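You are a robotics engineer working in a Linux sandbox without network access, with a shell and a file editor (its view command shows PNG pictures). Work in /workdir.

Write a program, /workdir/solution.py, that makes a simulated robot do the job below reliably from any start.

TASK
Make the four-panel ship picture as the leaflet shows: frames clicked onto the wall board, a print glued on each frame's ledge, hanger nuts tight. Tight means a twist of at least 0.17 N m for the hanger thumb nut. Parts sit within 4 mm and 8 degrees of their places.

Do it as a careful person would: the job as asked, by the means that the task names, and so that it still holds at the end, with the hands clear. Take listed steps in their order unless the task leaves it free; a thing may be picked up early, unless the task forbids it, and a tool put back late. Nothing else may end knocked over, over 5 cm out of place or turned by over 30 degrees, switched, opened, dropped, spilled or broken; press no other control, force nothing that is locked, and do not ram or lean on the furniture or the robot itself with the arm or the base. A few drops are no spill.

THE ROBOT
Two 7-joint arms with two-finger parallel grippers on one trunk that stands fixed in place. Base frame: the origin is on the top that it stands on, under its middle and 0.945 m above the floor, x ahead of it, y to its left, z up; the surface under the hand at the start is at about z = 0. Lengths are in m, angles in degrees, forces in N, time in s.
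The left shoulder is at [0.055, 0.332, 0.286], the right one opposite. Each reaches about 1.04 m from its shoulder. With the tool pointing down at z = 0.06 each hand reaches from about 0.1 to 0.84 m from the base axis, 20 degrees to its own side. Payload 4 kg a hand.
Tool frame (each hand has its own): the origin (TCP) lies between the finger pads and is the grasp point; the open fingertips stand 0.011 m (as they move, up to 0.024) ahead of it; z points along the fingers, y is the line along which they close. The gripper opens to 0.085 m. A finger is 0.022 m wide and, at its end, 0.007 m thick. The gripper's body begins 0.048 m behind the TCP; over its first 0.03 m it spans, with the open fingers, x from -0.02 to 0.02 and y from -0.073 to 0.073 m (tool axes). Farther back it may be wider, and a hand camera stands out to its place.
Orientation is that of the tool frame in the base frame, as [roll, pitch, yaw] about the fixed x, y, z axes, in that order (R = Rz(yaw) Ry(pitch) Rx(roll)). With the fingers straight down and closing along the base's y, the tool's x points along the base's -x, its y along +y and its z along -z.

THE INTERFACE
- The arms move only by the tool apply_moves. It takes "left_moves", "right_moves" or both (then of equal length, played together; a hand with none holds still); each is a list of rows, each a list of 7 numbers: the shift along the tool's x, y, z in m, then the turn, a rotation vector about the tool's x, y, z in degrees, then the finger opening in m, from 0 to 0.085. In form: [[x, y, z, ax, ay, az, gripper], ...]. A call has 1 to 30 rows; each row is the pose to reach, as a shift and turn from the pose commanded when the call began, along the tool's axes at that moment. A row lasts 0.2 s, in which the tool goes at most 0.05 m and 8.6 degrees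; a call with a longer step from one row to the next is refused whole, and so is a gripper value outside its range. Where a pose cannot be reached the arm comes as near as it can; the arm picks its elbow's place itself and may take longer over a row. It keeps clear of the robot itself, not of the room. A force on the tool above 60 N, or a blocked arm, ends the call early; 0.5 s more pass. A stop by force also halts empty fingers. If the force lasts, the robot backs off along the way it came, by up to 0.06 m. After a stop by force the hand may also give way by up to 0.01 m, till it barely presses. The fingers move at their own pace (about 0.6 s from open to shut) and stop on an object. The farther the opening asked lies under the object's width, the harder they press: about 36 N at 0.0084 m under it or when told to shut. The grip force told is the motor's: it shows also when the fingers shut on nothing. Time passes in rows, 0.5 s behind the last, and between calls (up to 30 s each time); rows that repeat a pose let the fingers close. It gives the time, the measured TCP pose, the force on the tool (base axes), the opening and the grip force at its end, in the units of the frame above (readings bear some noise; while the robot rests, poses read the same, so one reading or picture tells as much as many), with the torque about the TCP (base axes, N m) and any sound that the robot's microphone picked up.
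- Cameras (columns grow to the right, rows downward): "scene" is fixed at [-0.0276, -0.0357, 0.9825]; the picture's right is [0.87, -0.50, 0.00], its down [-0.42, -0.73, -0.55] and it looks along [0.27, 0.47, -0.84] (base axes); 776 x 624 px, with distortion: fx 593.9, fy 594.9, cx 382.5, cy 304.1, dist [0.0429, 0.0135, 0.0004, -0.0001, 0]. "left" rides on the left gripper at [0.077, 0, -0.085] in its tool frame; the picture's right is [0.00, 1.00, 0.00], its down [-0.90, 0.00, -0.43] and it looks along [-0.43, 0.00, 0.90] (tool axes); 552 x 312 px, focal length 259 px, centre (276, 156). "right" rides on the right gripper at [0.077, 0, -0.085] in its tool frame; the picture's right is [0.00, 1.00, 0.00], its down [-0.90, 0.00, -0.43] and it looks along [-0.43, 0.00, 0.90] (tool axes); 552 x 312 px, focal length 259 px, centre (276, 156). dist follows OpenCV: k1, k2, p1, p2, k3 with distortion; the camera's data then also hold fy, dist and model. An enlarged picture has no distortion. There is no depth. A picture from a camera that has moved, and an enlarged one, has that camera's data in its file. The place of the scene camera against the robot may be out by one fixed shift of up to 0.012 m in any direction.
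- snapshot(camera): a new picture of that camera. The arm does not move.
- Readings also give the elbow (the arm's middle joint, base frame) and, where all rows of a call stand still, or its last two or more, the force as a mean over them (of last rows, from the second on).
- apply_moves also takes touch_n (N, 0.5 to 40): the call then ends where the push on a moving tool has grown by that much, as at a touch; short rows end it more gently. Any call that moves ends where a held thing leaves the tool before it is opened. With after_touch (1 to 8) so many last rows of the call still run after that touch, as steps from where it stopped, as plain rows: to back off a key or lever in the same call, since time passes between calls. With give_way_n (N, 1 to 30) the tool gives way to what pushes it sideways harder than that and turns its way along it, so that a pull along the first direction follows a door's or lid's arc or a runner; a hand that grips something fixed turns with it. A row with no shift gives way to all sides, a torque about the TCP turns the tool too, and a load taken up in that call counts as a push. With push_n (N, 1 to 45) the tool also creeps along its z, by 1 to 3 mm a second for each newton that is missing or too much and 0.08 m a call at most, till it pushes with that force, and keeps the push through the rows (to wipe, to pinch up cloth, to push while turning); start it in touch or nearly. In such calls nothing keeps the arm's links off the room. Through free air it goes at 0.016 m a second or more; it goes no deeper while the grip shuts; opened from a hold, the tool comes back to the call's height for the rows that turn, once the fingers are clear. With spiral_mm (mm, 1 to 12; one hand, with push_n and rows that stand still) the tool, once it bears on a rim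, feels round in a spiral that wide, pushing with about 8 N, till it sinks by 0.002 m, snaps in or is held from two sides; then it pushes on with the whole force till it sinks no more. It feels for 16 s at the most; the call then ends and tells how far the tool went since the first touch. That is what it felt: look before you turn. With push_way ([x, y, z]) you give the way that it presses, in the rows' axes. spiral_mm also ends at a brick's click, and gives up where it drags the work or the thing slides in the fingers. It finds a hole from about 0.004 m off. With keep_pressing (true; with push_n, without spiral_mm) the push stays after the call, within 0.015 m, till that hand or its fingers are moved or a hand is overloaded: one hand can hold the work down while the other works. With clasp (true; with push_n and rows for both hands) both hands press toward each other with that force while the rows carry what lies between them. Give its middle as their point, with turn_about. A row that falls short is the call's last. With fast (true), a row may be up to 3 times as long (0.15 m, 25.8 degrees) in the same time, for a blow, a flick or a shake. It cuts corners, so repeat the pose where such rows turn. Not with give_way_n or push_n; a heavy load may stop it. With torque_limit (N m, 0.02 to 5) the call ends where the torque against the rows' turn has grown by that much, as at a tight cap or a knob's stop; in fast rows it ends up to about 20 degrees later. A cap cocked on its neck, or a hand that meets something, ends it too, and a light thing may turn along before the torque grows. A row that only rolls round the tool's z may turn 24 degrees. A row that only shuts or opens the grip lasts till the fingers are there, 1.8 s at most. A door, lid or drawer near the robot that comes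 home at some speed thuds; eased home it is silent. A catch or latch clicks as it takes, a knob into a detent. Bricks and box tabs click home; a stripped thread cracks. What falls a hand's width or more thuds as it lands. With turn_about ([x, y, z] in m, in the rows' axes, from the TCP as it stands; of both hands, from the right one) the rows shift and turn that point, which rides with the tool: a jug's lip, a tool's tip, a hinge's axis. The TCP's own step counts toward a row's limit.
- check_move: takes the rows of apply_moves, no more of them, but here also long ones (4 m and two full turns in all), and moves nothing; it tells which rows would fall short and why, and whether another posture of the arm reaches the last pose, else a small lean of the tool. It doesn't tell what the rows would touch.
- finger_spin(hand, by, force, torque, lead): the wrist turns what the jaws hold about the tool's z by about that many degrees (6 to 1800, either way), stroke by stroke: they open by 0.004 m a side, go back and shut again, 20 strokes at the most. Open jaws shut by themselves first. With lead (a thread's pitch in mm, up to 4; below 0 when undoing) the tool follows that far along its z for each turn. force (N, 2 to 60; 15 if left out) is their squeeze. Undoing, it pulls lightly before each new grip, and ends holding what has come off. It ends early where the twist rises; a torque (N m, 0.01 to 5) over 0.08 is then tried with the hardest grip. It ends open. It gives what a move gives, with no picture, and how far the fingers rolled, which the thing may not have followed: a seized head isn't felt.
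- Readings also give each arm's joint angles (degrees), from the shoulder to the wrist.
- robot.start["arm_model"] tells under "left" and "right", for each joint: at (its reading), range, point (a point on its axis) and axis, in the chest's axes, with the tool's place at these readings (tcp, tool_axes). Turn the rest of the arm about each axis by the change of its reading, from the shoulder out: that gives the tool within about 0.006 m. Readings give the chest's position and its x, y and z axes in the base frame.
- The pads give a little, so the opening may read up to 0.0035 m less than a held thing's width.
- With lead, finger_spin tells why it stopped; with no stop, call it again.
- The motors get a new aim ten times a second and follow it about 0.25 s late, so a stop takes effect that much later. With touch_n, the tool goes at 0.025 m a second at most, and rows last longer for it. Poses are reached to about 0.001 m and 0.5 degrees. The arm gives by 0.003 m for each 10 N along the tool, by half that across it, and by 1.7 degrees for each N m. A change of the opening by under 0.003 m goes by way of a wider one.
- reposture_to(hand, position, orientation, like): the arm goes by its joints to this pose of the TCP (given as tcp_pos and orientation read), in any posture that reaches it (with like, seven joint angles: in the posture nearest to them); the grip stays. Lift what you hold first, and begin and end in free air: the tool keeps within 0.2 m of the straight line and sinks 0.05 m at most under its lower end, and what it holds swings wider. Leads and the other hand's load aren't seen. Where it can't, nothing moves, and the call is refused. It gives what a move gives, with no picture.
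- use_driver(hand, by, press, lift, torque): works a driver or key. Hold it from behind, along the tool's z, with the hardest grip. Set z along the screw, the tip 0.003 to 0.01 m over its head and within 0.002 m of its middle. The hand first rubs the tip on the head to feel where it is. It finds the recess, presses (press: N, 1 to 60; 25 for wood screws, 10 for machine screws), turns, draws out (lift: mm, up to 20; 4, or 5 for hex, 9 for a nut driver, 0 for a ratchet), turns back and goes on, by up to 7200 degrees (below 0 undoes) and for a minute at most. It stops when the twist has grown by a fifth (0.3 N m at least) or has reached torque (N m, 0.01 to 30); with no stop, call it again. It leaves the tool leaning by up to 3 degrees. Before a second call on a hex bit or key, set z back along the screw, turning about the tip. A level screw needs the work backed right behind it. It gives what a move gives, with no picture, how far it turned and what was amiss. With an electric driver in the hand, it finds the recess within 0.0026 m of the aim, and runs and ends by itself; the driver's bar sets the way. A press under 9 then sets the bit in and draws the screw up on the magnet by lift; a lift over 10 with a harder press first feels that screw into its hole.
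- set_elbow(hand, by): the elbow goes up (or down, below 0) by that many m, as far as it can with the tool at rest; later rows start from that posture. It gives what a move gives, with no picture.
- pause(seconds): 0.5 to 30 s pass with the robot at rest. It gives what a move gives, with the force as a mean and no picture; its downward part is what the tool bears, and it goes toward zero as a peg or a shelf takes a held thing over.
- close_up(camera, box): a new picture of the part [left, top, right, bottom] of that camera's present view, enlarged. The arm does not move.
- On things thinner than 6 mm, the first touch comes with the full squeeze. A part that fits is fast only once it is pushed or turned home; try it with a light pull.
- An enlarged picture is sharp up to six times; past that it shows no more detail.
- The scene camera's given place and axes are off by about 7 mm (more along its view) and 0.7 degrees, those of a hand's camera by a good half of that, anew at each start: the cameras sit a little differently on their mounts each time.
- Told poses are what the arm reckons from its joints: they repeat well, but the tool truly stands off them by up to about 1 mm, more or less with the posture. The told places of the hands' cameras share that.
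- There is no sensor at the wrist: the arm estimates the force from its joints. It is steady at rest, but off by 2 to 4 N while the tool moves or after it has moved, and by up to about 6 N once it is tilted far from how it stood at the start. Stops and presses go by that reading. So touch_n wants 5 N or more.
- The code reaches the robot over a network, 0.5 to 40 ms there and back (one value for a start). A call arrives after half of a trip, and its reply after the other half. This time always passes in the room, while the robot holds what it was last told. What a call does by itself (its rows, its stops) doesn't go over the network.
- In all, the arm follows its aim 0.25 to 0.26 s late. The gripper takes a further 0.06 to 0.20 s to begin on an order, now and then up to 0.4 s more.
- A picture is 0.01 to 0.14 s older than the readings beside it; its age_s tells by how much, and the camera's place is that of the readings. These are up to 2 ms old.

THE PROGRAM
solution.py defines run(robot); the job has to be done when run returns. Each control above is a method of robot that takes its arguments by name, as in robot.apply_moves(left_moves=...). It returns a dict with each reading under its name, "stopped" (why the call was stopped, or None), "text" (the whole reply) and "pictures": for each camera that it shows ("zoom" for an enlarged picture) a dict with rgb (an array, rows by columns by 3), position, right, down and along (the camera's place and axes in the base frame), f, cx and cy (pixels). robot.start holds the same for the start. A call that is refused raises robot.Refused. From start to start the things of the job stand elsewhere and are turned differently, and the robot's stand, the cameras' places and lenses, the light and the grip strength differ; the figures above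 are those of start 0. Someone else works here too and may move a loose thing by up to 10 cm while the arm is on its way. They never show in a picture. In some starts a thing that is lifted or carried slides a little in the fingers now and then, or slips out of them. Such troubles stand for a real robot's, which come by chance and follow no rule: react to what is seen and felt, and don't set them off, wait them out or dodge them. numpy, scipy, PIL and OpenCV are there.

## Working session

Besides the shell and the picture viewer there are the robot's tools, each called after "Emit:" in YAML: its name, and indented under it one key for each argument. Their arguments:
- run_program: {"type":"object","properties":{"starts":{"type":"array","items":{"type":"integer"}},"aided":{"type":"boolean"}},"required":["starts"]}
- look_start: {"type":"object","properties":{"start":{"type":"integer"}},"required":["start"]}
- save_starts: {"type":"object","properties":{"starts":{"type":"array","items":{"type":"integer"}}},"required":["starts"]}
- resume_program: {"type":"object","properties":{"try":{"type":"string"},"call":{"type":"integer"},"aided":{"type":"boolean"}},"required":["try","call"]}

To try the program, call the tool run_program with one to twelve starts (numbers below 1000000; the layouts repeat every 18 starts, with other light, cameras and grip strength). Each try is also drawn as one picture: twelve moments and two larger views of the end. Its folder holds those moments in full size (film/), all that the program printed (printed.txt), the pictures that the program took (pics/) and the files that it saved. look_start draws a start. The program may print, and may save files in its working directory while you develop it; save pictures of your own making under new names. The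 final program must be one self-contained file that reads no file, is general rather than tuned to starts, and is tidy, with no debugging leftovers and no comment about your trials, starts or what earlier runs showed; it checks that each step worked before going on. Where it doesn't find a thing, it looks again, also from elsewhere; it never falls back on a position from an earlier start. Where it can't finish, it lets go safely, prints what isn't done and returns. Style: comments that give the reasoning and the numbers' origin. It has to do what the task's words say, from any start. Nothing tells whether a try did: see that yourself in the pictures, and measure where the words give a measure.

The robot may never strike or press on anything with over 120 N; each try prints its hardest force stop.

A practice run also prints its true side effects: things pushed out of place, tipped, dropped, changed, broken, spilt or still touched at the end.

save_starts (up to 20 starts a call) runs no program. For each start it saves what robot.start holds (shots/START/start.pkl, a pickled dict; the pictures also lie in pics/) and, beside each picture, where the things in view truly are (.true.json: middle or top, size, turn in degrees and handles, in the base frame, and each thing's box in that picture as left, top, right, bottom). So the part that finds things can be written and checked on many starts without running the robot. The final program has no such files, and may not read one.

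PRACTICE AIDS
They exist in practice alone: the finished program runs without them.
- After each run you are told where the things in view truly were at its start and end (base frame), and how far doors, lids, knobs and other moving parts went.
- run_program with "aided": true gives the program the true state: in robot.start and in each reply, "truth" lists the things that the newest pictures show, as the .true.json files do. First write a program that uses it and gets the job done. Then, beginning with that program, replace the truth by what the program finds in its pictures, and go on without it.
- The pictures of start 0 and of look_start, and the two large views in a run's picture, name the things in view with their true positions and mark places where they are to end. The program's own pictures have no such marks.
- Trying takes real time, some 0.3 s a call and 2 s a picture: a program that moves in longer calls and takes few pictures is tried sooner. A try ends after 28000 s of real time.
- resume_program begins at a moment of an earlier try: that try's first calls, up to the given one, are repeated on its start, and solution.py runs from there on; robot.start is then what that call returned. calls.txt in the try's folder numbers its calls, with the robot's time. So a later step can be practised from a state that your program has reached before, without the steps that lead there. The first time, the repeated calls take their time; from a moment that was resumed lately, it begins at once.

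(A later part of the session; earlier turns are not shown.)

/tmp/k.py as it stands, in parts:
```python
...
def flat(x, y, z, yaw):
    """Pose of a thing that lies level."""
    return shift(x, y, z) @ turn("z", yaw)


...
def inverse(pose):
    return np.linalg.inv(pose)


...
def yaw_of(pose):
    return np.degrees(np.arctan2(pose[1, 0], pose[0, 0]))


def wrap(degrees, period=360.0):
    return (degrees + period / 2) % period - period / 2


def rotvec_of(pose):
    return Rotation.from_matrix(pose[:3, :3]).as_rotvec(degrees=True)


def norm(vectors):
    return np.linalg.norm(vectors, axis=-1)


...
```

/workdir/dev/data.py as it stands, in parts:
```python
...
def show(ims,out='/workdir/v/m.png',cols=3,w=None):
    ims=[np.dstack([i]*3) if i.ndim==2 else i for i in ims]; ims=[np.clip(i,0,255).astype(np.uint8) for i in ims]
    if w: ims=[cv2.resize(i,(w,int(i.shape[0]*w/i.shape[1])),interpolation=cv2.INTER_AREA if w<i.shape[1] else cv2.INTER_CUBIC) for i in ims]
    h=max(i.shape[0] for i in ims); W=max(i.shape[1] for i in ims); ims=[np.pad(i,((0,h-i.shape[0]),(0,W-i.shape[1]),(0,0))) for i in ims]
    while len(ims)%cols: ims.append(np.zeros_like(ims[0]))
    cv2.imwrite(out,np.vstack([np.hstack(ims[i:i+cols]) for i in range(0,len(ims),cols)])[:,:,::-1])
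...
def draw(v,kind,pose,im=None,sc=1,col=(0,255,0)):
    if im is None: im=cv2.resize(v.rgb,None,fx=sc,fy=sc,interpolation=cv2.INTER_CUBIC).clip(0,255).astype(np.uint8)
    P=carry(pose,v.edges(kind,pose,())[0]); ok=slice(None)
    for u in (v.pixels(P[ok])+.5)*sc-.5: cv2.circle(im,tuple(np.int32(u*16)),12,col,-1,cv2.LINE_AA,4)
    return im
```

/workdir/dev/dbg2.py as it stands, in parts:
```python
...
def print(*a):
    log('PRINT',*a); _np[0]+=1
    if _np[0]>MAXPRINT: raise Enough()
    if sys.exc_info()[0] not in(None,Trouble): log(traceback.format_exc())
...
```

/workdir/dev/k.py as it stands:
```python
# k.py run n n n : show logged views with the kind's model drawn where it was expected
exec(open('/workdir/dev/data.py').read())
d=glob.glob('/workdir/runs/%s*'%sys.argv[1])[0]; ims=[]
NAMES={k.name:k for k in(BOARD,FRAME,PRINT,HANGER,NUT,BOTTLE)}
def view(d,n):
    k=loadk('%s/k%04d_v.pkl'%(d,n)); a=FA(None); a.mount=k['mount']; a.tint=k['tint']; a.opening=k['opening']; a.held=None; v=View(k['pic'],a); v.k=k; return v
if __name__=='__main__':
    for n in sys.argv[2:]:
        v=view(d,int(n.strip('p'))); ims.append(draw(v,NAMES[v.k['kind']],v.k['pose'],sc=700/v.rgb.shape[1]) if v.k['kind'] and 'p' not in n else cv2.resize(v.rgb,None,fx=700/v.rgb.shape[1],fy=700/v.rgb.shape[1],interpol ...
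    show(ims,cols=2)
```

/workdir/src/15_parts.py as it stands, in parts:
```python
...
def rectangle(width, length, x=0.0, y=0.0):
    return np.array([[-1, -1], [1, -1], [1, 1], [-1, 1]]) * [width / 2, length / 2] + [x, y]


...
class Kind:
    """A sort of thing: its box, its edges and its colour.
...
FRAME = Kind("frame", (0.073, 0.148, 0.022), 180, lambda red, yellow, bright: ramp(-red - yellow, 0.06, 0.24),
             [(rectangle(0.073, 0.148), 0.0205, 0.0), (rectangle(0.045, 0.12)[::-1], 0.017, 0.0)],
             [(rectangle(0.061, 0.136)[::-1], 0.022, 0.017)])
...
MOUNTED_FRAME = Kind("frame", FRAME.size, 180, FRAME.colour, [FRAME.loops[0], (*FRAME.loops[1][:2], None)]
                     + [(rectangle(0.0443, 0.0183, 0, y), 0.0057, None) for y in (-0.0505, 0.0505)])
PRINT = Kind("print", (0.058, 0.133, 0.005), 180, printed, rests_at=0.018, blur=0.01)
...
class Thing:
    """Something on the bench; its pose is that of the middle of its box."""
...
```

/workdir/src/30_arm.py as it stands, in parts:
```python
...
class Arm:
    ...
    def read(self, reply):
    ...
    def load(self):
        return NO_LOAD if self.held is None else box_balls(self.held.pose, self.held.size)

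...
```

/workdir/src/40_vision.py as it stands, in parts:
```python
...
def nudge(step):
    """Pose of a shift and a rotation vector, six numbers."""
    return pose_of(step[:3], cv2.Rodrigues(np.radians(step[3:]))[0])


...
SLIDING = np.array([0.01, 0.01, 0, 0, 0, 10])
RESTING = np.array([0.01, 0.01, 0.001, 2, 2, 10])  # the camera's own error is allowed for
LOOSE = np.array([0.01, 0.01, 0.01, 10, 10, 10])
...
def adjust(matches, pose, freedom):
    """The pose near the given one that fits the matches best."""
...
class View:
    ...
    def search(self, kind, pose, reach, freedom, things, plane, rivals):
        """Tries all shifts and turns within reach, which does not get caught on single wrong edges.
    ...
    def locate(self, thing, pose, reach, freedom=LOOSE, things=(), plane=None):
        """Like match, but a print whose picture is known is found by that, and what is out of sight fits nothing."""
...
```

```bash
cd /workdir; sed -n 120,150p src/15_parts.py; sed -n 275,307p src/40_vision.py; cat > dev/b48.py <<'E'
import sys; A=sys.argv[1:]; sys.argv=['','035']
exec(open('/workdir/dev/k.py').read().split("if __name__")[0])
for a in A:
    r,n=a.split(':'); v=view(glob.glob('/workdir/runs/%s*'%r)[0],int(n)); 
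    f=v.locate(Thing(MOUNTED_FRAME,v.k['pose']),v.k['pose'],.008,RESTING); v.rgb=255*(v.rgb/255)**.6; sc=760/v.rgb.shape[1]
    ims.append(cv2.resize(v.rgb,None,fx=sc,fy=sc,interpolation=cv2.INTER_CUBIC)); ims.append(draw(v,MOUNTED_FRAME,f.pose,sc=sc)); print(a,v.rgb.shape,v.focal,f.share,f.merit)
show(ims,cols=2)
E
OMP_NUM_THREADS=1 python3 dev/b48.py 047_start222:247 047_start227:184 042_start204:431
```

```text
SLOT_Y = -0.018
CLIPS = list(itertools.product(SLOTS, (SLOT_Y - 0.0505, SLOT_Y + 0.0505)))
STUDS = (-0.12, 0.12)
STUD_Y = 0.0905
BOARD = Kind("board", (0.37, 0.2, 0.014), 360, wooden,
             [(rectangle(0.37, 0.2), 0.014, 0.0)] + [(rectangle(0.0443, 0.0183, *at), 0.0197, 0.014) for at in CLIPS],
             faintest=0.035, blur=0.01)  # its grain has faint edges everywhere
FRAME = Kind("frame", (0.073, 0.148, 0.022), 180, lambda red, yellow, bright: ramp(-red - yellow, 0.06, 0.24),
             [(rectangle(0.073, 0.148), 0.0205, 0.0), (rectangle(0.045, 0.12)[::-1], 0.017, 0.0)],
             [(rectangle(0.061, 0.136)[::-1], 0.022, 0.017)])
# On the board, the clips hide the foot of a frame's window. Their own edges, unlike the rim's, have no doubles.
MOUNTED_FRAME = Kind("frame", FRAME.size, 180, FRAME.colour, [FRAME.loops[0], (*FRAME.loops[1][:2], None)]
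                     + [(rectangle(0.0443, 0.0183, 0, y), 0.0057, None) for y in (-0.0505, 0.0505)])
PRINT = Kind("print", (0.058, 0.133, 0.005), 180, printed, rests_at=0.018, blur=0.01)
PRINT_BACK = Kind("print", PRINT.size, 180, wooden, rests_at=0.01, blur=0.01)  # one that has fallen on its face
HANGER = Kind("hanger", (0.022, 0.052, 0.004), 360, brassy, [(rectangle(0.0214, 0.0514), 0.004, 0.0)] + [
    (circle(d + 0.0002, 0, y)[::-1], 0.004, 0.0) for d, y in ((0.009, 0.017), (0.0075, -0.004), (0.0056, -0.018))])
NUT = Knob("nut", (0.025, 0.025, 0.014), 30, brassy,  # a head on a collar
           [(circle(0.0252, corners=12), 0.014, 0.004), (circle(0.0065)[::-1], 0.014, 0.0)],
           [(circle(0.0135), 0.004, 0.0)])
BOTTLE = Round("glue bottle", (0.038, 0.038, 0.125),
               [(0, [(0.0165, 0), (0.019, 0.003), (0.019, 0.072), (0.0165, 0.079), (0.011, 0.085)]),
                (0, [(0.0099, 0.0857), (0.0099, 0.0955), (0.0041, 0.1), (0.0015, 0.126)])],
               lambda red, yellow, bright: ramp(-yellow, 0.15, 0.33),  # it is found by its violet cap
               [(circle(0.019), 0.095, None), (circle(0.038), 0.075, 0.0)])
STUD = Round("stud", (0.006, 0.032, 0.016),  # with the pin beside it
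             [(0, [(0.003, 0), (0.003, 0.0148), (0.0018, 0.016)]),
              (-0.014, [(0.002, 0), (0.002, 0.003), (0.0012, 0.0038)])])
HANGER_REST = Kind("hanger rest", (0.024, 0.15, 0.01), 180, wooden, blur=0.01)
PRINT_REST = Kind("print rest", (0.082, 0.157, 0.008), 180, wooden)  # the share of its base under one print
LEAFLET = Kind("leaflet", (0.3, 0.42, 0.002), blur=0.01)

    def locate(self, thing, pose, reach, freedom=LOOSE, things=(), plane=None):
        """Like match, but a print whose picture is known is found by that, and what is out of sight fits nothing."""
        try:
            if not thing.traceable:
                return self.match(thing.kind, pose, reach, freedom, things, plane)
            marks, pose = self.trace(thing.marks)
            matches = [marks] + self.match(thing.kind, pose, 0.001, LOOSE / 10, things).matches
            return Fit(matches, adjust(matches, pose, LOOSE), 1.0, 1.0)
        except Trouble:
            return Fit(pose=pose)

    def motif(self, pose):
        """Which print lies there, and its pose with y to the sky, which is smoother and darker than the sea."""
        x, y = np.meshgrid(np.linspace(-0.025, 0.025, 13), np.linspace(-0.06, 0.06, 30))
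        red, yellow, bright = self.colours(carry(pose, np.dstack([x, y, np.full(x.shape, 0.0025)])))
        red, blue = red * bright, -yellow * bright  # glare adds white, which leaves these as they are
        surf = np.abs(np.diff(bright, 2, axis=0)) * bright[1:-1]
        if surf[:10].mean() < surf[-10:].mean():
            pose, blue = pose @ turn("z", 180), blue[::-1]
        # The ship covers 34 % of the stern print and 12 % of the bow print. The middle of the wave print
        # is as blue as its sky, that of the rock print a third as blue.
        sky = np.median(blue[19:])
        ship, grey = (red > 0.3 * sky).mean(), np.median(blue[10:17]) < 0.7 * sky
        return ("stern" if ship > 0.22 else "bow" if ship > 0.05 else "rock" if grey else "wave") + " print", pose

    def dabs(self, pose):
        """How many white dabs show on the long ledges of the frame that lies there."""
        x, y = np.meshgrid((-0.0265, 0.0265), np.arange(-0.066, 0.066, 0.001))
        points = carry(pose, np.dstack([x, y, np.full(x.shape, 0.008)]))
        bright = self.colours(points)[2]
        white = (bright - ndimage.grey_opening(bright, (16, 1)) > 0.25) & self.shows(points)
        return ndimage.label(ndimage.binary_opening(white, np.ones((4, 1))), [[0, 1, 0]] * 3)[1]
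047_start222:247 (312, 552, 3) 353.2 0.7208916383144055 0.49158931972407954
047_start227:184 (312, 552, 3) 379.7 0.8197515562826804 0.5614239492700118
042_start204:431 (312, 552, 3) 349.9 0.7091870277894486 0.5338344119769374
```

View /workdir/v/m.png

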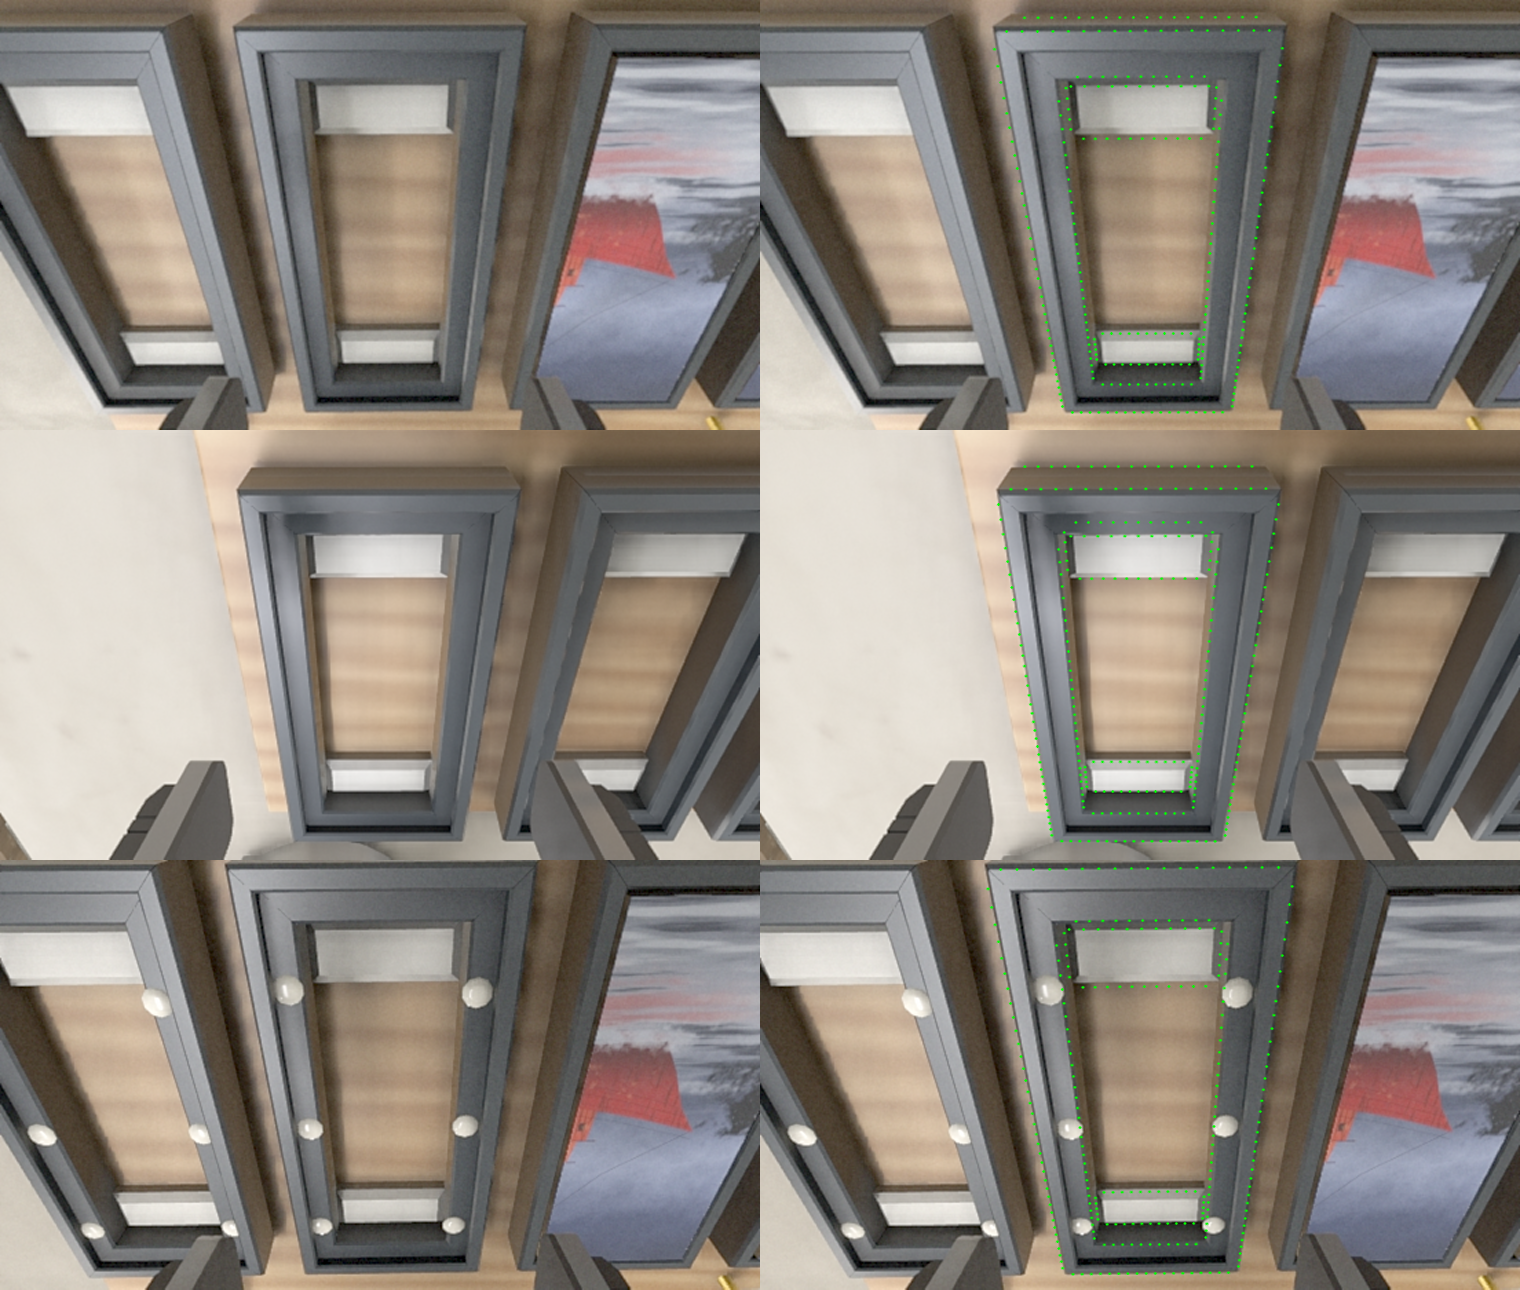

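```bash
cd /workdir; cat > dev/c48.py <<'E'
import sys; A=sys.argv[1:]; sys.argv=['','035']
exec(open('/workdir/dev/k.py').read().split("if __name__")[0])
from multiprocessing import Pool
R=pickle.load(open('/tmp/R.pkl','rb'))
def tru(v,name,p):
    c=[u for u in v.k['truth'] if name(u['name'])]; return min(c,key=lambda u:norm(np.array(u['centre'])-p[:3,3]))
def stage1(c):
    v=view(c['d'],c['n']); g=v.k['pose']; f=v.locate(Thing(MOUNTED_FRAME,g),g,.008,RESTING)
    w=view(c['d'],c['m']); guess=w.k['pose']; pads=(inverse(w.tool)@guess)[[0,2,1],:3]; part=Thing(PRINT,guess)
    near=w.locate(part,guess,.003,plane=pads); far=w.locate(part,guess,.015,plane=pads); far=w.locate(part,far.pose,.003,plane=pads)
    matches,pose,share,_=near if near.merit>.88*far.merit else far
    change=inverse(guess)@pose; lean,sunk=rotvec_of(change)@pads[2],change[2,3]
    l0,s0=lean,sunk
    lean*=abs(np.radians(lean))*PRINT.radius>.0025; sunk*=abs(sunk)*PRINT.radius>.1*.00125
    p2=adjust(matches,guess@nudge(np.r_[change[:2,3],sunk,lean*pads[2]]),SLIDING)
    p3=adjust(matches,guess@nudge(np.r_[change[:2,3],sunk,lean*pads[2]]),RESTING)
    c=dict(c); T=v.tool; u=T[:2,0]/norm(T[:2,0]); c['U']=np.array([[*u,0],[-u[1],u[0],0],[0,0,1]])
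    c.update(F=f.pose,G=g,P1=pose,P2=p2,P3=p3,PG=guess,tf=tru(v,lambda n:'frame' in n,g),tp=tru(w,lambda n:n.endswith(' print'),guess),lean=l0,sunk=s0,tool=T,tool2=w.tool)
    return c
if __name__=='__main__' and not A:
    R=Pool(2).map(stage1,R); pickle.dump(R,open('/tmp/R2.pkl','wb'))
    np.set_printoptions(precision=2,suppress=True)
    e=lambda k,t: np.array([c['U']@(c[k][:3,3]-c[t]['centre'])*1e3 for c in R])
    F=e('F','tf')
    for k in('P1','P2','P3','PG'):
        d=F-e(k,'tp'); ok=np.abs(d[:,0])<3; print(k,ok.sum(),len(ok),d[ok].mean(0),d[ok].std(0),(np.abs(d[ok,0])>1.2).sum())
    d=e('G','tf')-e('P2','tp'); ok=np.abs(d[:,0])<3; print('G',ok.sum(),d[ok].mean(0),d[ok].std(0))
E
time OMP_NUM_THREADS=1 python3 dev/c48.py
```

```text
P1 199 200 [-0.12  0.03 -0.19] [0.79 0.62 0.84] 25
P2 197 200 [0.06 0.04 0.08] [0.78 0.63 0.81] 17
P3 200 200 [-0.1   0.01 -0.07] [0.79 0.61 0.78] 26
PG 197 200 [ 0.07 -0.06  0.02] [0.81 0.65 1.2 ] 26
G 190 [ 0.07 -0.01  0.06] [1.11 0.96 0.75]
real	0m19.881s
user	0m36.645s
sys	0m1.265s
```

```bash
cd /workdir; cat > dev/d48.py <<'E'
import sys; A=sys.argv[1:]; sys.argv=['','035']
exec(open('/workdir/dev/k.py').read().split("if __name__")[0])
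from multiprocessing import Pool
R=pickle.load(open('/tmp/R2.pkl','rb'))
out=FRAME.loops[0]; win=(*FRAME.loops[1][:2],None); rim=(rectangle(.061,.136)[::-1],.022,.017); rimtop=(*rim[:2],None)
clips=MOUNTED_FRAME.loops[2:]; outtop=(*out[:2],None); top=(rectangle(.070,.145),.022,None)
K=lambda *l: Kind('frame',FRAME.size,180,FRAME.colour,list(l))
V={'A':K(out,win,*clips),'noclip':K(out,win),'noclip+rim':K(out,win,rim),'noclip+rimtop':K(out,win,rimtop),'A+rimtop':K(out,win,rimtop,*clips),'top,win,rimtop':K(outtop,win,rimtop),'win,rimtop':K(win,rimtop),'win,rim':K(win,rim),'cham':K(out,top,win,rimtop)}
def st(c):
    v=view(c['d'],c['n']); o={}
    for n,k in V.items():
        o[n]=v.locate(Thing(k,c['F']),c['F'],.002,RESTING).pose
        o[n+' S']=v.locate(Thing(k,c['F']),flat(*c['F'][:2,3],c['G'][2,3],yaw_of(c['F'])),.002,SLIDING).pose
    return o
if __name__=='__main__':
    O=Pool(2).map(st,R); pickle.dump(O,open('/tmp/O.pkl','wb')); np.set_printoptions(precision=2,suppress=True)
    P=np.array([c['U']@(c['P2'][:3,3]-c['tp']['centre'])*1e3 for c in R]); late=np.array([c['d'].split('/')[-1][:3]>='040' for c in R])
    for n in O[0]:
        F=np.array([c['U']@(o[n][:3,3]-c['tf']['centre'])*1e3 for c,o in zip(R,O)]); d=F-P; ok=(np.abs(P[:,0])<3)
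        print('%-18s'%n,'frame',F.mean(0),F.std(0),'rel',d[ok].mean(0)[:2],d[ok].std(0)[:2],(np.abs(d[ok,0])>1.2).sum(),'late',d[ok&late].std(0)[:2],(np.abs(d[ok&late,0])>1.2).sum())
E
time OMP_NUM_THREADS=1 python3 dev/d48.py
```

```text
A                  frame [ 0.05 -0.06  0.01] [0.85 0.96 0.59] rel [0.06 0.05] [0.81 0.63] 19 late [0.75 0.53] 11
A S                frame [ 0.1  -0.08  0.  ] [0.82 0.96 0.  ] rel [0.1  0.03] [0.78 0.64] 18 late [0.73 0.53] 11
noclip             frame [-0.08 -0.03  0.08] [0.96 0.97 0.71] rel [-0.07  0.09] [0.89 0.63] 27 late [0.84 0.54] 17
noclip S           frame [-0.07 -0.07  0.  ] [1.02 0.97 0.  ] rel [-0.07  0.04] [0.93 0.65] 33 late [0.87 0.55] 19
noclip+rim         frame [ 0.1  -0.03  0.05] [0.83 0.97 0.73] rel [0.12 0.09] [0.79 0.63] 20 late [0.78 0.52] 13
noclip+rim S       frame [ 0.22 -0.09  0.  ] [0.84 0.95 0.  ] rel [0.23 0.02] [0.8  0.62] 25 late [0.78 0.53] 18
noclip+rimtop      frame [ 0.17 -0.09  0.17] [0.88 0.98 0.82] rel [0.18 0.03] [0.8  0.64] 23 late [0.78 0.54] 14
noclip+rimtop S    frame [ 0.24 -0.18  0.  ] [0.87 0.97 0.  ] rel [ 0.24 -0.06] [0.8  0.63] 23 late [0.77 0.53] 15
A+rimtop           frame [ 0.16 -0.13  0.11] [0.84 0.97 0.71] rel [ 0.17 -0.01] [0.77 0.63] 18 late [0.76 0.56] 12
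A+rimtop S         frame [ 0.21 -0.17  0.  ] [0.81 0.96 0.  ] rel [ 0.22 -0.05] [0.76 0.63] 16 late [0.74 0.52] 12
top,win,rimtop     frame [ 0.16 -0.1   0.16] [0.89 0.99 0.89] rel [0.17 0.01] [0.75 0.66] 18 late [0.76 0.53] 10
top,win,rimtop S   frame [ 0.19 -0.17  0.  ] [0.85 0.97 0.  ] rel [ 0.19 -0.05] [0.75 0.64] 17 late [0.74 0.55] 12
win,rimtop         frame [ 0.36 -0.37 -0.11] [1.01 1.   0.88] rel [ 0.36 -0.26] [0.81 0.67] 38 late [0.85 0.56] 29
win,rimtop S       frame [ 0.25 -0.34  0.  ] [0.91 0.99 0.  ] rel [ 0.26 -0.23] [0.8  0.66] 25 late [0.76 0.55] 15
win,rim            frame [ 0.28 -0.09 -0.15] [0.96 1.   0.84] rel [0.29 0.01] [0.85 0.66] 30 late [0.83 0.49] 21
win,rim S          frame [ 0.35 -0.18  0.  ] [0.89 0.93 0.  ] rel [ 0.36 -0.07] [0.82 0.55] 40 late [0.8  0.49] 31
cham               frame [ 0.33 -0.07  0.45] [0.79 0.96 0.73] rel [0.34 0.04] [0.8  0.62] 25 late [0.8 0.5] 17
cham S             frame [ 0.47 -0.13  0.  ] [0.83 0.96 0.  ] rel [ 0.48 -0.01] [0.86 0.62] 36 late [0.85 0.51] 26
real	0m47.830s
user	1m32.726s
sys	0m0.677s
```

```bash
cd /workdir; cat > dev/e48.py <<'E'
import sys; A=sys.argv[1:]; sys.argv=['','035']
exec(open('/workdir/dev/k.py').read().split("if __name__")[0])
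R=pickle.load(open('/tmp/R2.pkl','rb')); O=pickle.load(open('/tmp/O.pkl','rb')); np.set_printoptions(precision=2,suppress=True,linewidth=200)
late=np.array([c['d'].split('/')[-1][:3]>='040' for c in R])
e=lambda k,t: np.array([c['U']@(c[k][:3,3]-c[t]['centre'])*1e3 for c in R])
F=e('F','tf'); P=e('P2','tp'); ok=(np.abs(P[:,0])<3)&(np.abs(e('PG','tp')[:,0])<3)&late; y=(F-P)[:,0]
X={k:(e(k,'tp')-P)[:,0] for k in('P1','P3','PG')}
X['G']=(e('G','tf')-F)[:,0]
for n in O[0]: X[n]=np.array([c['U']@(o[n][:3,3]-c['F'][:3,3])*1e3 for c,o in zip(R,O)])[:,0]
X['sunk']=np.array([c['sunk']*1e3 for c in R]); X['lean']=np.array([c['lean'] for c in R]); X['tilt']=np.array([c['tilt'] for c in R]); X['Fz']=F[:,2]
X['Pz(truth)']=P[:,2]; X['spot']=np.array([(inverse(c['tool2'])@c['P2'])[0,3]*1e3 for c in R])
X['Flean']=np.array([np.degrees(c['U'][0]@c['F'][:3,2]) for c in R]); X['Plean']=np.array([np.degrees(c['U'][0]@c['P1'][:3,2]) for c in R]); X['P2lean']=np.array([np.degrees(c['U'][0]@c['P2'][:3,2]) for c in R])
X['dtool']=np.array([c['U'][0]@(c['tool2']-c['tool'])[:3,3]*1e3 for c in R])
print(ok.sum(),y[ok].std())
for k,x in X.items():
    a=np.polyfit(x[ok],y[ok],1); print('%-18s sd %.2f slope %.2f -> %.3f'%(k,x[ok].std(),a[0],(y[ok]-np.polyval(a,x[ok])).std()))
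# per start means
import collections; g=collections.defaultdict(list)
for c,v,o,f,p in zip(R,y,ok,F,P):
    if o: g[c['d'][-12:]].append((round(v,1),round(c['tilt']),c['ps']))
for k,v in g.items(): print(k,[(float(a),b) for a,b,_ in v])
E
time OMP_NUM_THREADS=1 python3 dev/e48.py
```

```text
132 0.757400752308912
P1                 sd 0.58 slope 0.57 -> 0.682
P3                 sd 0.53 slope 0.59 -> 0.690
PG                 sd 0.75 slope 0.52 -> 0.649
G                  sd 0.96 slope -0.08 -> 0.753
A                  sd 0.19 slope -0.65 -> 0.747
A S                sd 0.18 slope -0.95 -> 0.738
noclip             sd 0.43 slope -0.13 -> 0.755
noclip S           sd 0.54 slope -0.16 -> 0.753
noclip+rim         sd 0.27 slope -0.21 -> 0.755
noclip+rim S       sd 0.30 slope -0.26 -> 0.753
noclip+rimtop      sd 0.25 slope -0.24 -> 0.755
noclip+rimtop S    sd 0.26 slope -0.32 -> 0.753
A+rimtop           sd 0.28 slope -0.47 -> 0.746
A+rimtop S         sd 0.26 slope -0.71 -> 0.734
top,win,rimtop     sd 0.28 slope -0.42 -> 0.748
top,win,rimtop S   sd 0.25 slope -0.74 -> 0.734
win,rimtop         sd 0.56 slope -0.28 -> 0.741
win,rimtop S       sd 0.40 slope -0.46 -> 0.735
win,rim            sd 0.43 slope -0.20 -> 0.752
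win,rim S          sd 0.42 slope -0.31 -> 0.746
cham               sd 0.37 slope -0.20 -> 0.754
cham S             sd 0.49 slope -0.18 -> 0.752
sunk               sd 1.24 slope 0.10 -> 0.746
lean               sd 0.90 slope 0.05 -> 0.756
tilt               sd 7.44 slope -0.01 -> 0.756
Fz                 sd 0.43 slope 0.43 -> 0.734
Pz(truth)          sd 0.67 slope -0.24 -> 0.741
spot               sd 9.38 slope 0.00 -> 0.757
Flean              sd 0.31 slope -0.46 -> 0.744
Plean              sd 0.90 slope -0.06 -> 0.756
P2lean             sd 0.83 slope 0.10 -> 0.753
dtool              sd 0.43 slope 0.12 -> 0.756
s/040_start0 [(1.5, 0), (0.8, -12), (-0.6, 0)]
040_start158 [(0.9, 0), (-0.2, 0), (-0.3, -12)]
040_start161 [(0.0, 0), (-0.9, -12), (0.0, -12), (0.3, -12)]
040_start163 [(0.1, -12), (-0.1, -12), (-0.9, -12), (0.2, -12)]
040_start175 [(0.3, 0), (0.5, -12)]
040_start176 [(0.2, 0), (0.9, 12), (1.9, 0), (-0.2, -12)]
040_start178 [(0.1, 0), (1.1, -12), (-0.1, -12), (1.0, -12)]
/040_start54 [(0.6, 0), (0.2, -12), (0.5, 0), (-0.4, -12)]
/040_start55 [(0.2, -12), (0.8, -12), (0.6, -12), (0.3, -12)]
s/041_start0 [(-0.5, 0)]
041_start175 [(1.2, -12), (1.0, -12)]
041_start176 [(-0.9, 0), (-0.5, 12), (0.1, 0), (0.6, -12)]
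041_start182 [(-0.4, 0), (-1.8, -12)]
041_start185 [(0.2, -12)]
041_start187 [(-0.2, -12), (0.9, 0), (1.0, 0), (0.6, 0)]
041_start193 [(0.1, 0), (-0.2, -12), (0.7, -12), (0.2, -12)]
041_start197 [(-0.6, 0), (0.2, -12), (0.3, -12), (-0.2, -12)]
/041_start54 [(0.2, 0), (-0.5, -12), (0.7, 0), (0.1, -12)]
/041_start55 [(0.5, -12), (1.5, -12), (-0.9, -12), (0.6, -12)]
042_start198 [(-0.6, 0), (0.5, -12), (-0.5, 0), (-0.9, -12)]
042_start199 [(-0.8, 0), (0.9, -12), (1.0, -12), (-0.1, -12)]
042_start202 [(-0.3, 0), (-0.4, -12), (-0.5, -12)]
042_start204 [(0.5, 0), (0.4, 0), (-0.8, -12), (-0.6, 0)]
042_start205 [(0.7, 12), (1.0, 0), (0.0, 0), (0.3, 0)]
042_start206 [(0.0, 0), (0.9, -12), (-3.2, -12), (0.0, 0)]
042_start208 [(-0.1, -12), (1.1, -12), (0.2, -12), (-0.2, -12)]
042_start209 [(0.1, -12), (-2.7, 12), (-1.5, 12), (0.2, 0)]
042_start210 [(0.1, 0), (0.5, -12), (-0.5, -12), (1.2, 12)]
042_start212 [(0.6, 0), (0.6, 12), (0.2, 0), (1.0, -12)]
042_start213 [(-0.7, 0), (-0.7, -12), (-0.7, -12)]
042_start214 [(0.7, 0), (-0.2, -12), (1.0, -12), (-0.7, -12)]
047_start210 [(0.5, 0), (1.0, -12), (0.5, -12), (-0.5, 12)]
047_start217 [(0.0, -12), (1.2, -12), (-0.6, -12), (0.7, -12)]
047_start220 [(0.9, -12), (0.3, -12), (0.2, -12), (0.4, -12)]
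047_start222 [(0.2, 0), (0.3, -12), (-0.6, -12), (0.8, 0)]
047_start223 [(0.5, -12), (0.6, 0), (0.8, 0), (1.1, 0)]
047_start227 [(-0.4, -12), (0.2, -12), (-1.6, 12), (0.3, 0)]
real	0m0.499s
user	0m0.440s
sys	0m0.048s
```

```bash
cd /workdir; grep -n "marks\|traceable" src/*.py; sed -n 260,275p src/40_vision.py; sed -n 75,160p src/60_move.py
```

```text
src/15_parts.py:165:        self.marks = []  # of a print: points of its picture, and their looks, from each close view
src/15_parts.py:169:        if self.kind is PRINT and not self.marks:
src/15_parts.py:175:        if self.kind is PRINT and len(self.marks) < 3:
src/15_parts.py:176:            self.marks.append(view.marks(self.pose))
src/15_parts.py:179:    def traceable(self):
src/15_parts.py:180:        return self.kind is PRINT and bool(self.marks)
src/40_vision.py:243:    def marks(self, pose):
src/40_vision.py:252:    def trace(self, marks):
src/40_vision.py:253:        """Finds a print by the marks of its picture, however it lies. Gives the match and the pose."""
src/40_vision.py:256:                 for points, known in marks if len(points) and len(pixels) > 1
src/40_vision.py:273:            raise Trouble("the print's marks do not agree")
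src/40_vision.py:279:            if not thing.traceable:
src/40_vision.py:281:            marks, pose = self.trace(thing.marks)
src/40_vision.py:282:            matches = [marks] + self.match(thing.kind, pose, 0.001, LOOSE / 10, things).matches
src/50_scout.py:234:            others = [] if thing.traceable else SUPPORTS[np.abs(SUPPORTS - thing.foot) > 0.003]
src/50_scout.py:238:            if not thing.traceable and (fit.share < CLEAR or abs(fit.pose - thing.pose)[2, 3] > 0.002):
src/60_move.py:94:                thing.doubtful, thing.marks, thing.motifs = True, [], Counter()
        points, pixels = (np.array(each) for each in zip(*pairs))
        mapping, agree = cv2.findHomography(points[:, :2], pixels, cv2.RANSAC, 2.5, maxIters=10000)
        agree = [] if mapping is None else agree.ravel() > 0
        points, pixels = points[agree], pixels[agree]
        if len(np.unique(np.rint(pixels / 4), axis=0)) < 8:
            raise Trouble("too little of the print's picture shows")
        rays = (pixels - self.centre) / self.focal
        _, axis, place = cv2.solvePnP(points, rays, np.eye(3), None, flags=cv2.SOLVEPNP_SQPNP)
        pose = self.told @ self.arm.mount @ pose_of(place.ravel(), cv2.Rodrigues(axis)[0])
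        # A point is as good as two edges that cross; like these, all of them count as 30.
        match = Match(self, points.repeat(2, 0), np.full(2 * len(points), np.sqrt(30 / max(len(points), 30))),
                      pixels.repeat(2, 0), np.tile(np.eye(2), (len(points), 1)), self.focal / norm(place.ravel()))
        if np.abs(match.misses(pose)).mean() > 1.5:
            raise Trouble("the print's marks do not agree")
        return match, pose

        self.arms = [Arm(robot, side, self.room) for side in ("left", "right")]
        self.scout = Scout(self.room)
        self.fitted = {}  # the parts that are on the board, and their poses in its frame
        self.origins = {}  # for each kind, where a thing of it was first taken up

    def choose(self, kind, near, name=None):
        """The loose thing of that kind and name that lies nearest to a pose."""
        def loose(things, name=None):
            return [t for t in things if t.kind.name == kind.name and t not in self.fitted and name in (None, t.name)]

        lost = loose(self.scout.lost, name)
        for thing in loose(self.room.things):
            if thing.doubtful:
                self.scout.seek(thing)
        for thing in lost or [Thing(kind, shift(*near[:2, 3], kind.size[2] / 2))]:
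            if not loose(self.room.things, name):
                self.scout.seek(thing)
        if not loose(self.room.things, name):
            for thing in loose(self.room.things):  # it may go by a wrong name: all are looked at afresh
                thing.doubtful, thing.marks, thing.motifs = True, [], Counter()
            raise Trouble("the %s is not to be found" % (name or kind.name))
        return min(loose(self.room.things, name), key=lambda t: gap(t.pose, near))

    def landings(self, arm, thing, grip, pose, targets):
        """Costs, and joints over each target, for a thing that is held with the tool at that pose in its frame."""
        tools = np.asarray(targets) @ pose
        skip = self.room.under(thing, targets[0]) + list(self.fitted) + [arm.other]
        return arm.postures(np.stack([LIFT @ tools, tools, tools @ BACK], 1), grip.wide, skip=skip)

    def plan(self, thing, pose, targets, final=True, arms=None):
        """The cheapest way to take the thing from that pose to one of the targets."""
        options, best = [], Plan()
        for arm, grip in itertools.product(arms or self.arms, GRIPS[thing.kind]):
            if grip.final or not final:
                tools, under = pose @ grip.poses, self.room.under(thing, pose)
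                costs, joints = arm.postures(np.stack([tools @ BACK, tools, LIFT @ tools], 1), grip.wide,
                                             skip=under + [arm.other])
                costs += grip.costs + arm.other.cost_of_parking
                tips = fingertips(tools, grip.wide, grip.width)
                room = [tips[..., 2]] + [to_box(tips, t.pose, t.size) for t in under if t is not thing]
                costs[np.min(room, (0, 2)) < -0.0015] = np.inf
                for snag in thing.snags:
                    costs += 40 * ramp(norm(tips[:, :, None] - snag).min(2).mean(1), 0.02, 0)
                options += [Plan(cost, arm, grip, *rest) for cost, *rest in zip(costs, grip.poses, joints)]
        for option in sorted(options, key=lambda option: option.cost):
            if option.cost >= best.cost:
                break
            cost = option.cost + self.landings(option.arm, thing, option.grip, option.pose, targets)[0].min()
            best = option._replace(cost=cost) if cost < best.cost else best
        return best

    def room_round(self, thing, poses):
        """How far the thing would be from each of the others (rows) at those poses (columns), seen from above.

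        That is the widest gap between the two along any level direction; below 0 they overlap.
        """
        def front(pose, size, ways):
            return pose[..., :3, 3] @ ways.T + np.abs(ways @ pose[..., :3, :3]) @ size / 2

        own = front(poses, thing.size, COMPASS)
        others = [-(own + front(t.pose, t.size, -COMPASS)).min(1) for t in self.room.things if t is not thing]
        corners = np.array([carry(pose, CORNERS * thing.size / 2) for pose in poses])
        return np.array(others + [self.room.distance(corners, [thing]).min(1)])

    def spots(self, thing, *near):
        """Free places on the bench, each with the poses that the thing can have there; nearest first.

        They lie among the job's things, since nothing is known of the bench beyond them.
        """
        hull = cv2.convexHull(np.float32([pose[:2, 3] for pose in self.scout.extent]))
        turns = turn("z", range(0, max(thing.kind.period, 30), 30))
        places = [shift(x, self.scout.middle + y, thing.size[2] / 2)
                  for x in np.arange(0, 0.6, 0.02) for y in np.arange(-0.6, 0.6, 0.02)]
        spots = []
        for place in sorted(places, key=lambda place: sum(gap(place, pose) for pose in near)):
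            # A hand points straight down from 0.24 to 0.73 from its arm's foot.
            reach = min(gap(place, shift(*arm.chain.foot)) for arm in self.arms)
            if (0.26 < reach < 0.68 and cv2.pointPolygonTest(hull, tuple(place[:2, 3]), False) > 0
                    and all(gap(place, spot[0]) > 0.08 for spot in spots) and len(spots) < 10):
                free = self.room_round(thing, place @ turns).min(0)
                if free.max() > 0.025:
                    spots.append(place @ turns[free > 0.02])
        return spots

    def reach_for(self, thing, plan):
        """Brings the open fingers round the thing as planned, after two looks on the way down."""
```

```bash
cd /workdir; cat > dev/f48.py <<'E'
import sys; A=sys.argv[1:]; sys.argv=['','035']
exec(open('/workdir/dev/k.py').read().split("if __name__")[0])
from multiprocessing import Pool
R=[c for c in pickle.load(open('/tmp/R2.pkl','rb')) if c['d'].split('/')[-1][:3]>='041']
class D:
    def __new__(c,*a,**k): return object.__new__(c)
    def __init__(s,*a,**k): pass
class U(pickle.Unpickler):
    def persistent_load(s,k): return D if k in('Job','Arm','Room','Scout','Thing','Chain','Grip') else k
    def find_class(s,m,n):
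        try: return super().find_class(m,n)
        except Exception: return D
def marks(c):
    fs=sorted(glob.glob(c['d']+'/state*.pkl'),key=lambda f:int(f.split('call')[1][:-4])); f=[f for f in fs if int(f.split('call')[1][:-4])>c['m']]
    job=U(open(f[0] if f else fs[-1],'rb')).load()[0]
    return next((t.marks for t in job.room.things if t.name==c['tp']['name']),None)
def st(c):
    mk=marks(c)
    if not mk: return None
    w=view(c['d'],c['m']); g=w.k['pose']; part=Thing(PRINT,g); part.marks=mk; f=w.locate(part,g,.003)
    if f.share<1 or abs(wrap(yaw_of(f.pose)-yaw_of(g),360))>20: return None
    c=dict(c); M=f.matches; pads=(inverse(w.tool)@g)[[0,2,1],:3]; change=inverse(g)@f.pose; lean,sunk=rotvec_of(change)@pads[2],change[2,3]; c['sunk'],c['lean']=sunk,lean
    lean*=abs(np.radians(lean))*PRINT.radius>.0025; sunk*=abs(sunk)*PRINT.radius>.1*.00125
    p=g@nudge(np.r_[change[:2,3],sunk,lean*pads[2]])
    E={'now':adjust(M,p,SLIDING),'loose':f.pose,'resting':adjust(M,p,RESTING),'edges loose':adjust(M[1:],f.pose,LOOSE),'edges slid':adjust(M[1:],p,SLIDING),'edges rest':adjust(M[1:],p,RESTING),'marks':adjust(M[:1],f.pose,LOOSE),'guess':g}
    for z in(.0002,.0004):
        for l in(.3,.6,2): E['z%g l%g'%(z,l)]=adjust(M,p,np.array([.01,.01,z,l,l,10]))
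    c['E']=E; c['nm']=len(M[0].points)//2; return c
if __name__=='__main__':
    S=[c for c in Pool(2).map(st,R) if c]; pickle.dump(S,open('/tmp/S.pkl','wb')); np.set_printoptions(precision=2,suppress=True,linewidth=200); print(len(S),len(R))
    F=np.array([c['U']@(c['F'][:3,3]-c['tf']['centre'])*1e3 for c in S])
    for n in S[0]['E']:
        P=np.array([c['U']@(c['E'][n][:3,3]-c['tp']['centre'])*1e3 for c in S]); d=F-P
        print('%-14s'%n,d.mean(0),d.std(0),(np.abs(d[:,0])>1.2).sum(),np.sort(d[:,0])[[0,1,2,-3,-2,-1]])
E
time OMP_NUM_THREADS=1 python3 dev/f48.py
```

```text
102 102
now            [ 0.15 -0.03  0.28] [0.61 0.53 0.57] 2 [-1.02 -0.94 -0.93  1.18  1.57  1.6 ]
loose          [ 0.04 -0.04  0.05] [0.56 0.52 0.48] 2 [-1.22 -1.14 -1.13  0.93  1.05  1.27]
resting        [ 0.05 -0.04  0.08] [0.56 0.52 0.47] 2 [-1.21 -1.14 -1.11  0.95  1.05  1.26]
edges loose    [-0.05  0.    0.01] [0.61 0.52 0.55] 5 [-1.52 -1.5  -1.21  1.08  1.28  1.32]
edges slid     [0.08 0.03 0.28] [0.64 0.53 0.57] 5 [-1.46 -1.3  -1.19  1.23  1.52  1.58]
edges rest     [-0.01  0.01  0.12] [0.59 0.53 0.5 ] 3 [-1.46 -1.4  -1.16  1.04  1.05  1.29]
marks          [ 0.16 -0.05  0.03] [0.65 0.54 0.48] 9 [-1.17 -1.03 -1.03  1.4   1.41  1.45]
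guess          [ 0.09 -0.1  -0.07] [0.79 0.57 1.46] 12 [-2.83 -2.05 -1.37  1.62  1.64  2.1 ]
z0.0002 l0.3   [ 0.11 -0.05  0.22] [0.58 0.52 0.51] 2 [-1.14 -1.08 -0.93  1.17  1.21  1.33]
z0.0002 l0.6   [ 0.1  -0.06  0.22] [0.58 0.52 0.51] 2 [-1.17 -1.14 -0.96  1.1   1.22  1.32]
z0.0002 l2     [ 0.1  -0.06  0.22] [0.58 0.52 0.51] 2 [-1.19 -1.17 -0.97  1.06  1.22  1.32]
z0.0004 l0.3   [ 0.08 -0.04  0.15] [0.56 0.52 0.47] 1 [-1.13 -1.11 -0.99  1.12  1.14  1.23]
z0.0004 l0.6   [ 0.08 -0.05  0.15] [0.56 0.52 0.47] 1 [-1.16 -1.15 -1.02  1.05  1.13  1.24]
z0.0004 l2     [ 0.08 -0.05  0.15] [0.56 0.52 0.47] 1 [-1.19 -1.16 -1.04  1.05  1.14  1.25]
real	0m8.100s
user	0m13.648s
sys	0m1.287s
```

```bash
cd /workdir; cat > dev/g48.py <<'E'
import re,glob,numpy as np,pickle
np.set_printoptions(precision=2,suppress=True,linewidth=200)
R=[c for c in pickle.load(open('/tmp/R.pkl','rb')) if '041'<=c['d'].split('/')[-1][:3]<'047']; out=[]
P=lambda l: np.array(eval(re.search(r' p=(\[.*?\])',l).group(1)))
for c in R:
    L=open(c['d']+'/log.txt').read().split('\n'); i=next(i for i,l in enumerate(L) if l.startswith('  #%d '%c['m']))
    j=next((j for j in range(i,i+14) if '~true_up' in L[j]),None)
    if j is None: continue
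    a,b=[eval(x) for x in L[j].split('~true_up ')[1].split(' -> ')]; n=sum('apply_' in l for l in L[i:j])-1
    k=pickle.load(open('%s/k%04d_v.pkl'%(c['d'],c['n']),'rb')); T=k['tool']; u=T[:2,0]/np.linalg.norm(T[:2,0]); U=np.array([u,[-u[1],u[0]]])
    land=P(L[j+1])-P(L[j-1])+b[0]; out.append([n,*U@a[0][:2],*U@b[0][:2],*U@land[:2],a[1][2],b[1][2]])
o=np.array(out); print(len(o))
for n in(0,1,2):
    s=o[o[:,0]==n]; print(n,len(s),'mean',s.mean(0)[1:],'\n     sd',s.std(0)[1:],'max',np.abs(s).max(0)[1:])
print(o[np.abs(o[:,5:7]).max(1)>.8])
E
python3 dev/g48.py
```

```text
78
0 56 mean [-0.1   0.01 -0.1   0.01  0.11  0.04 -0.   -0.  ] 
     sd [0.2  0.23 0.2  0.23 0.29 0.25 0.15 0.15] max [0.4  0.5  0.4  0.5  0.79 0.52 0.3  0.3 ]
1 5 mean [-0.36 -0.04  0.12 -0.    0.28  0.16  0.14 -0.08] 
     sd [0.23 0.38 0.22 0.18 0.31 0.27 0.1  0.12] max [0.5 0.5 0.3 0.3 0.8 0.5 0.3 0.2]
2 17 mean [-0.16 -0.13  0.12  0.05  0.03  0.01  0.01  0.04] 
     sd [0.33 0.52 0.4  0.5  0.35 0.47 0.17 0.19] max [0.7  0.81 0.7  1.1  0.6  1.   0.3  0.3 ]
[[ 2.  -0.5 -0.1  0.3  1.1 -0.1  0.8 -0.2 -0.3]
 [ 2.  -0.7 -0.3  0.4 -0.8  0.6 -1.   0.2  0.2]]
```

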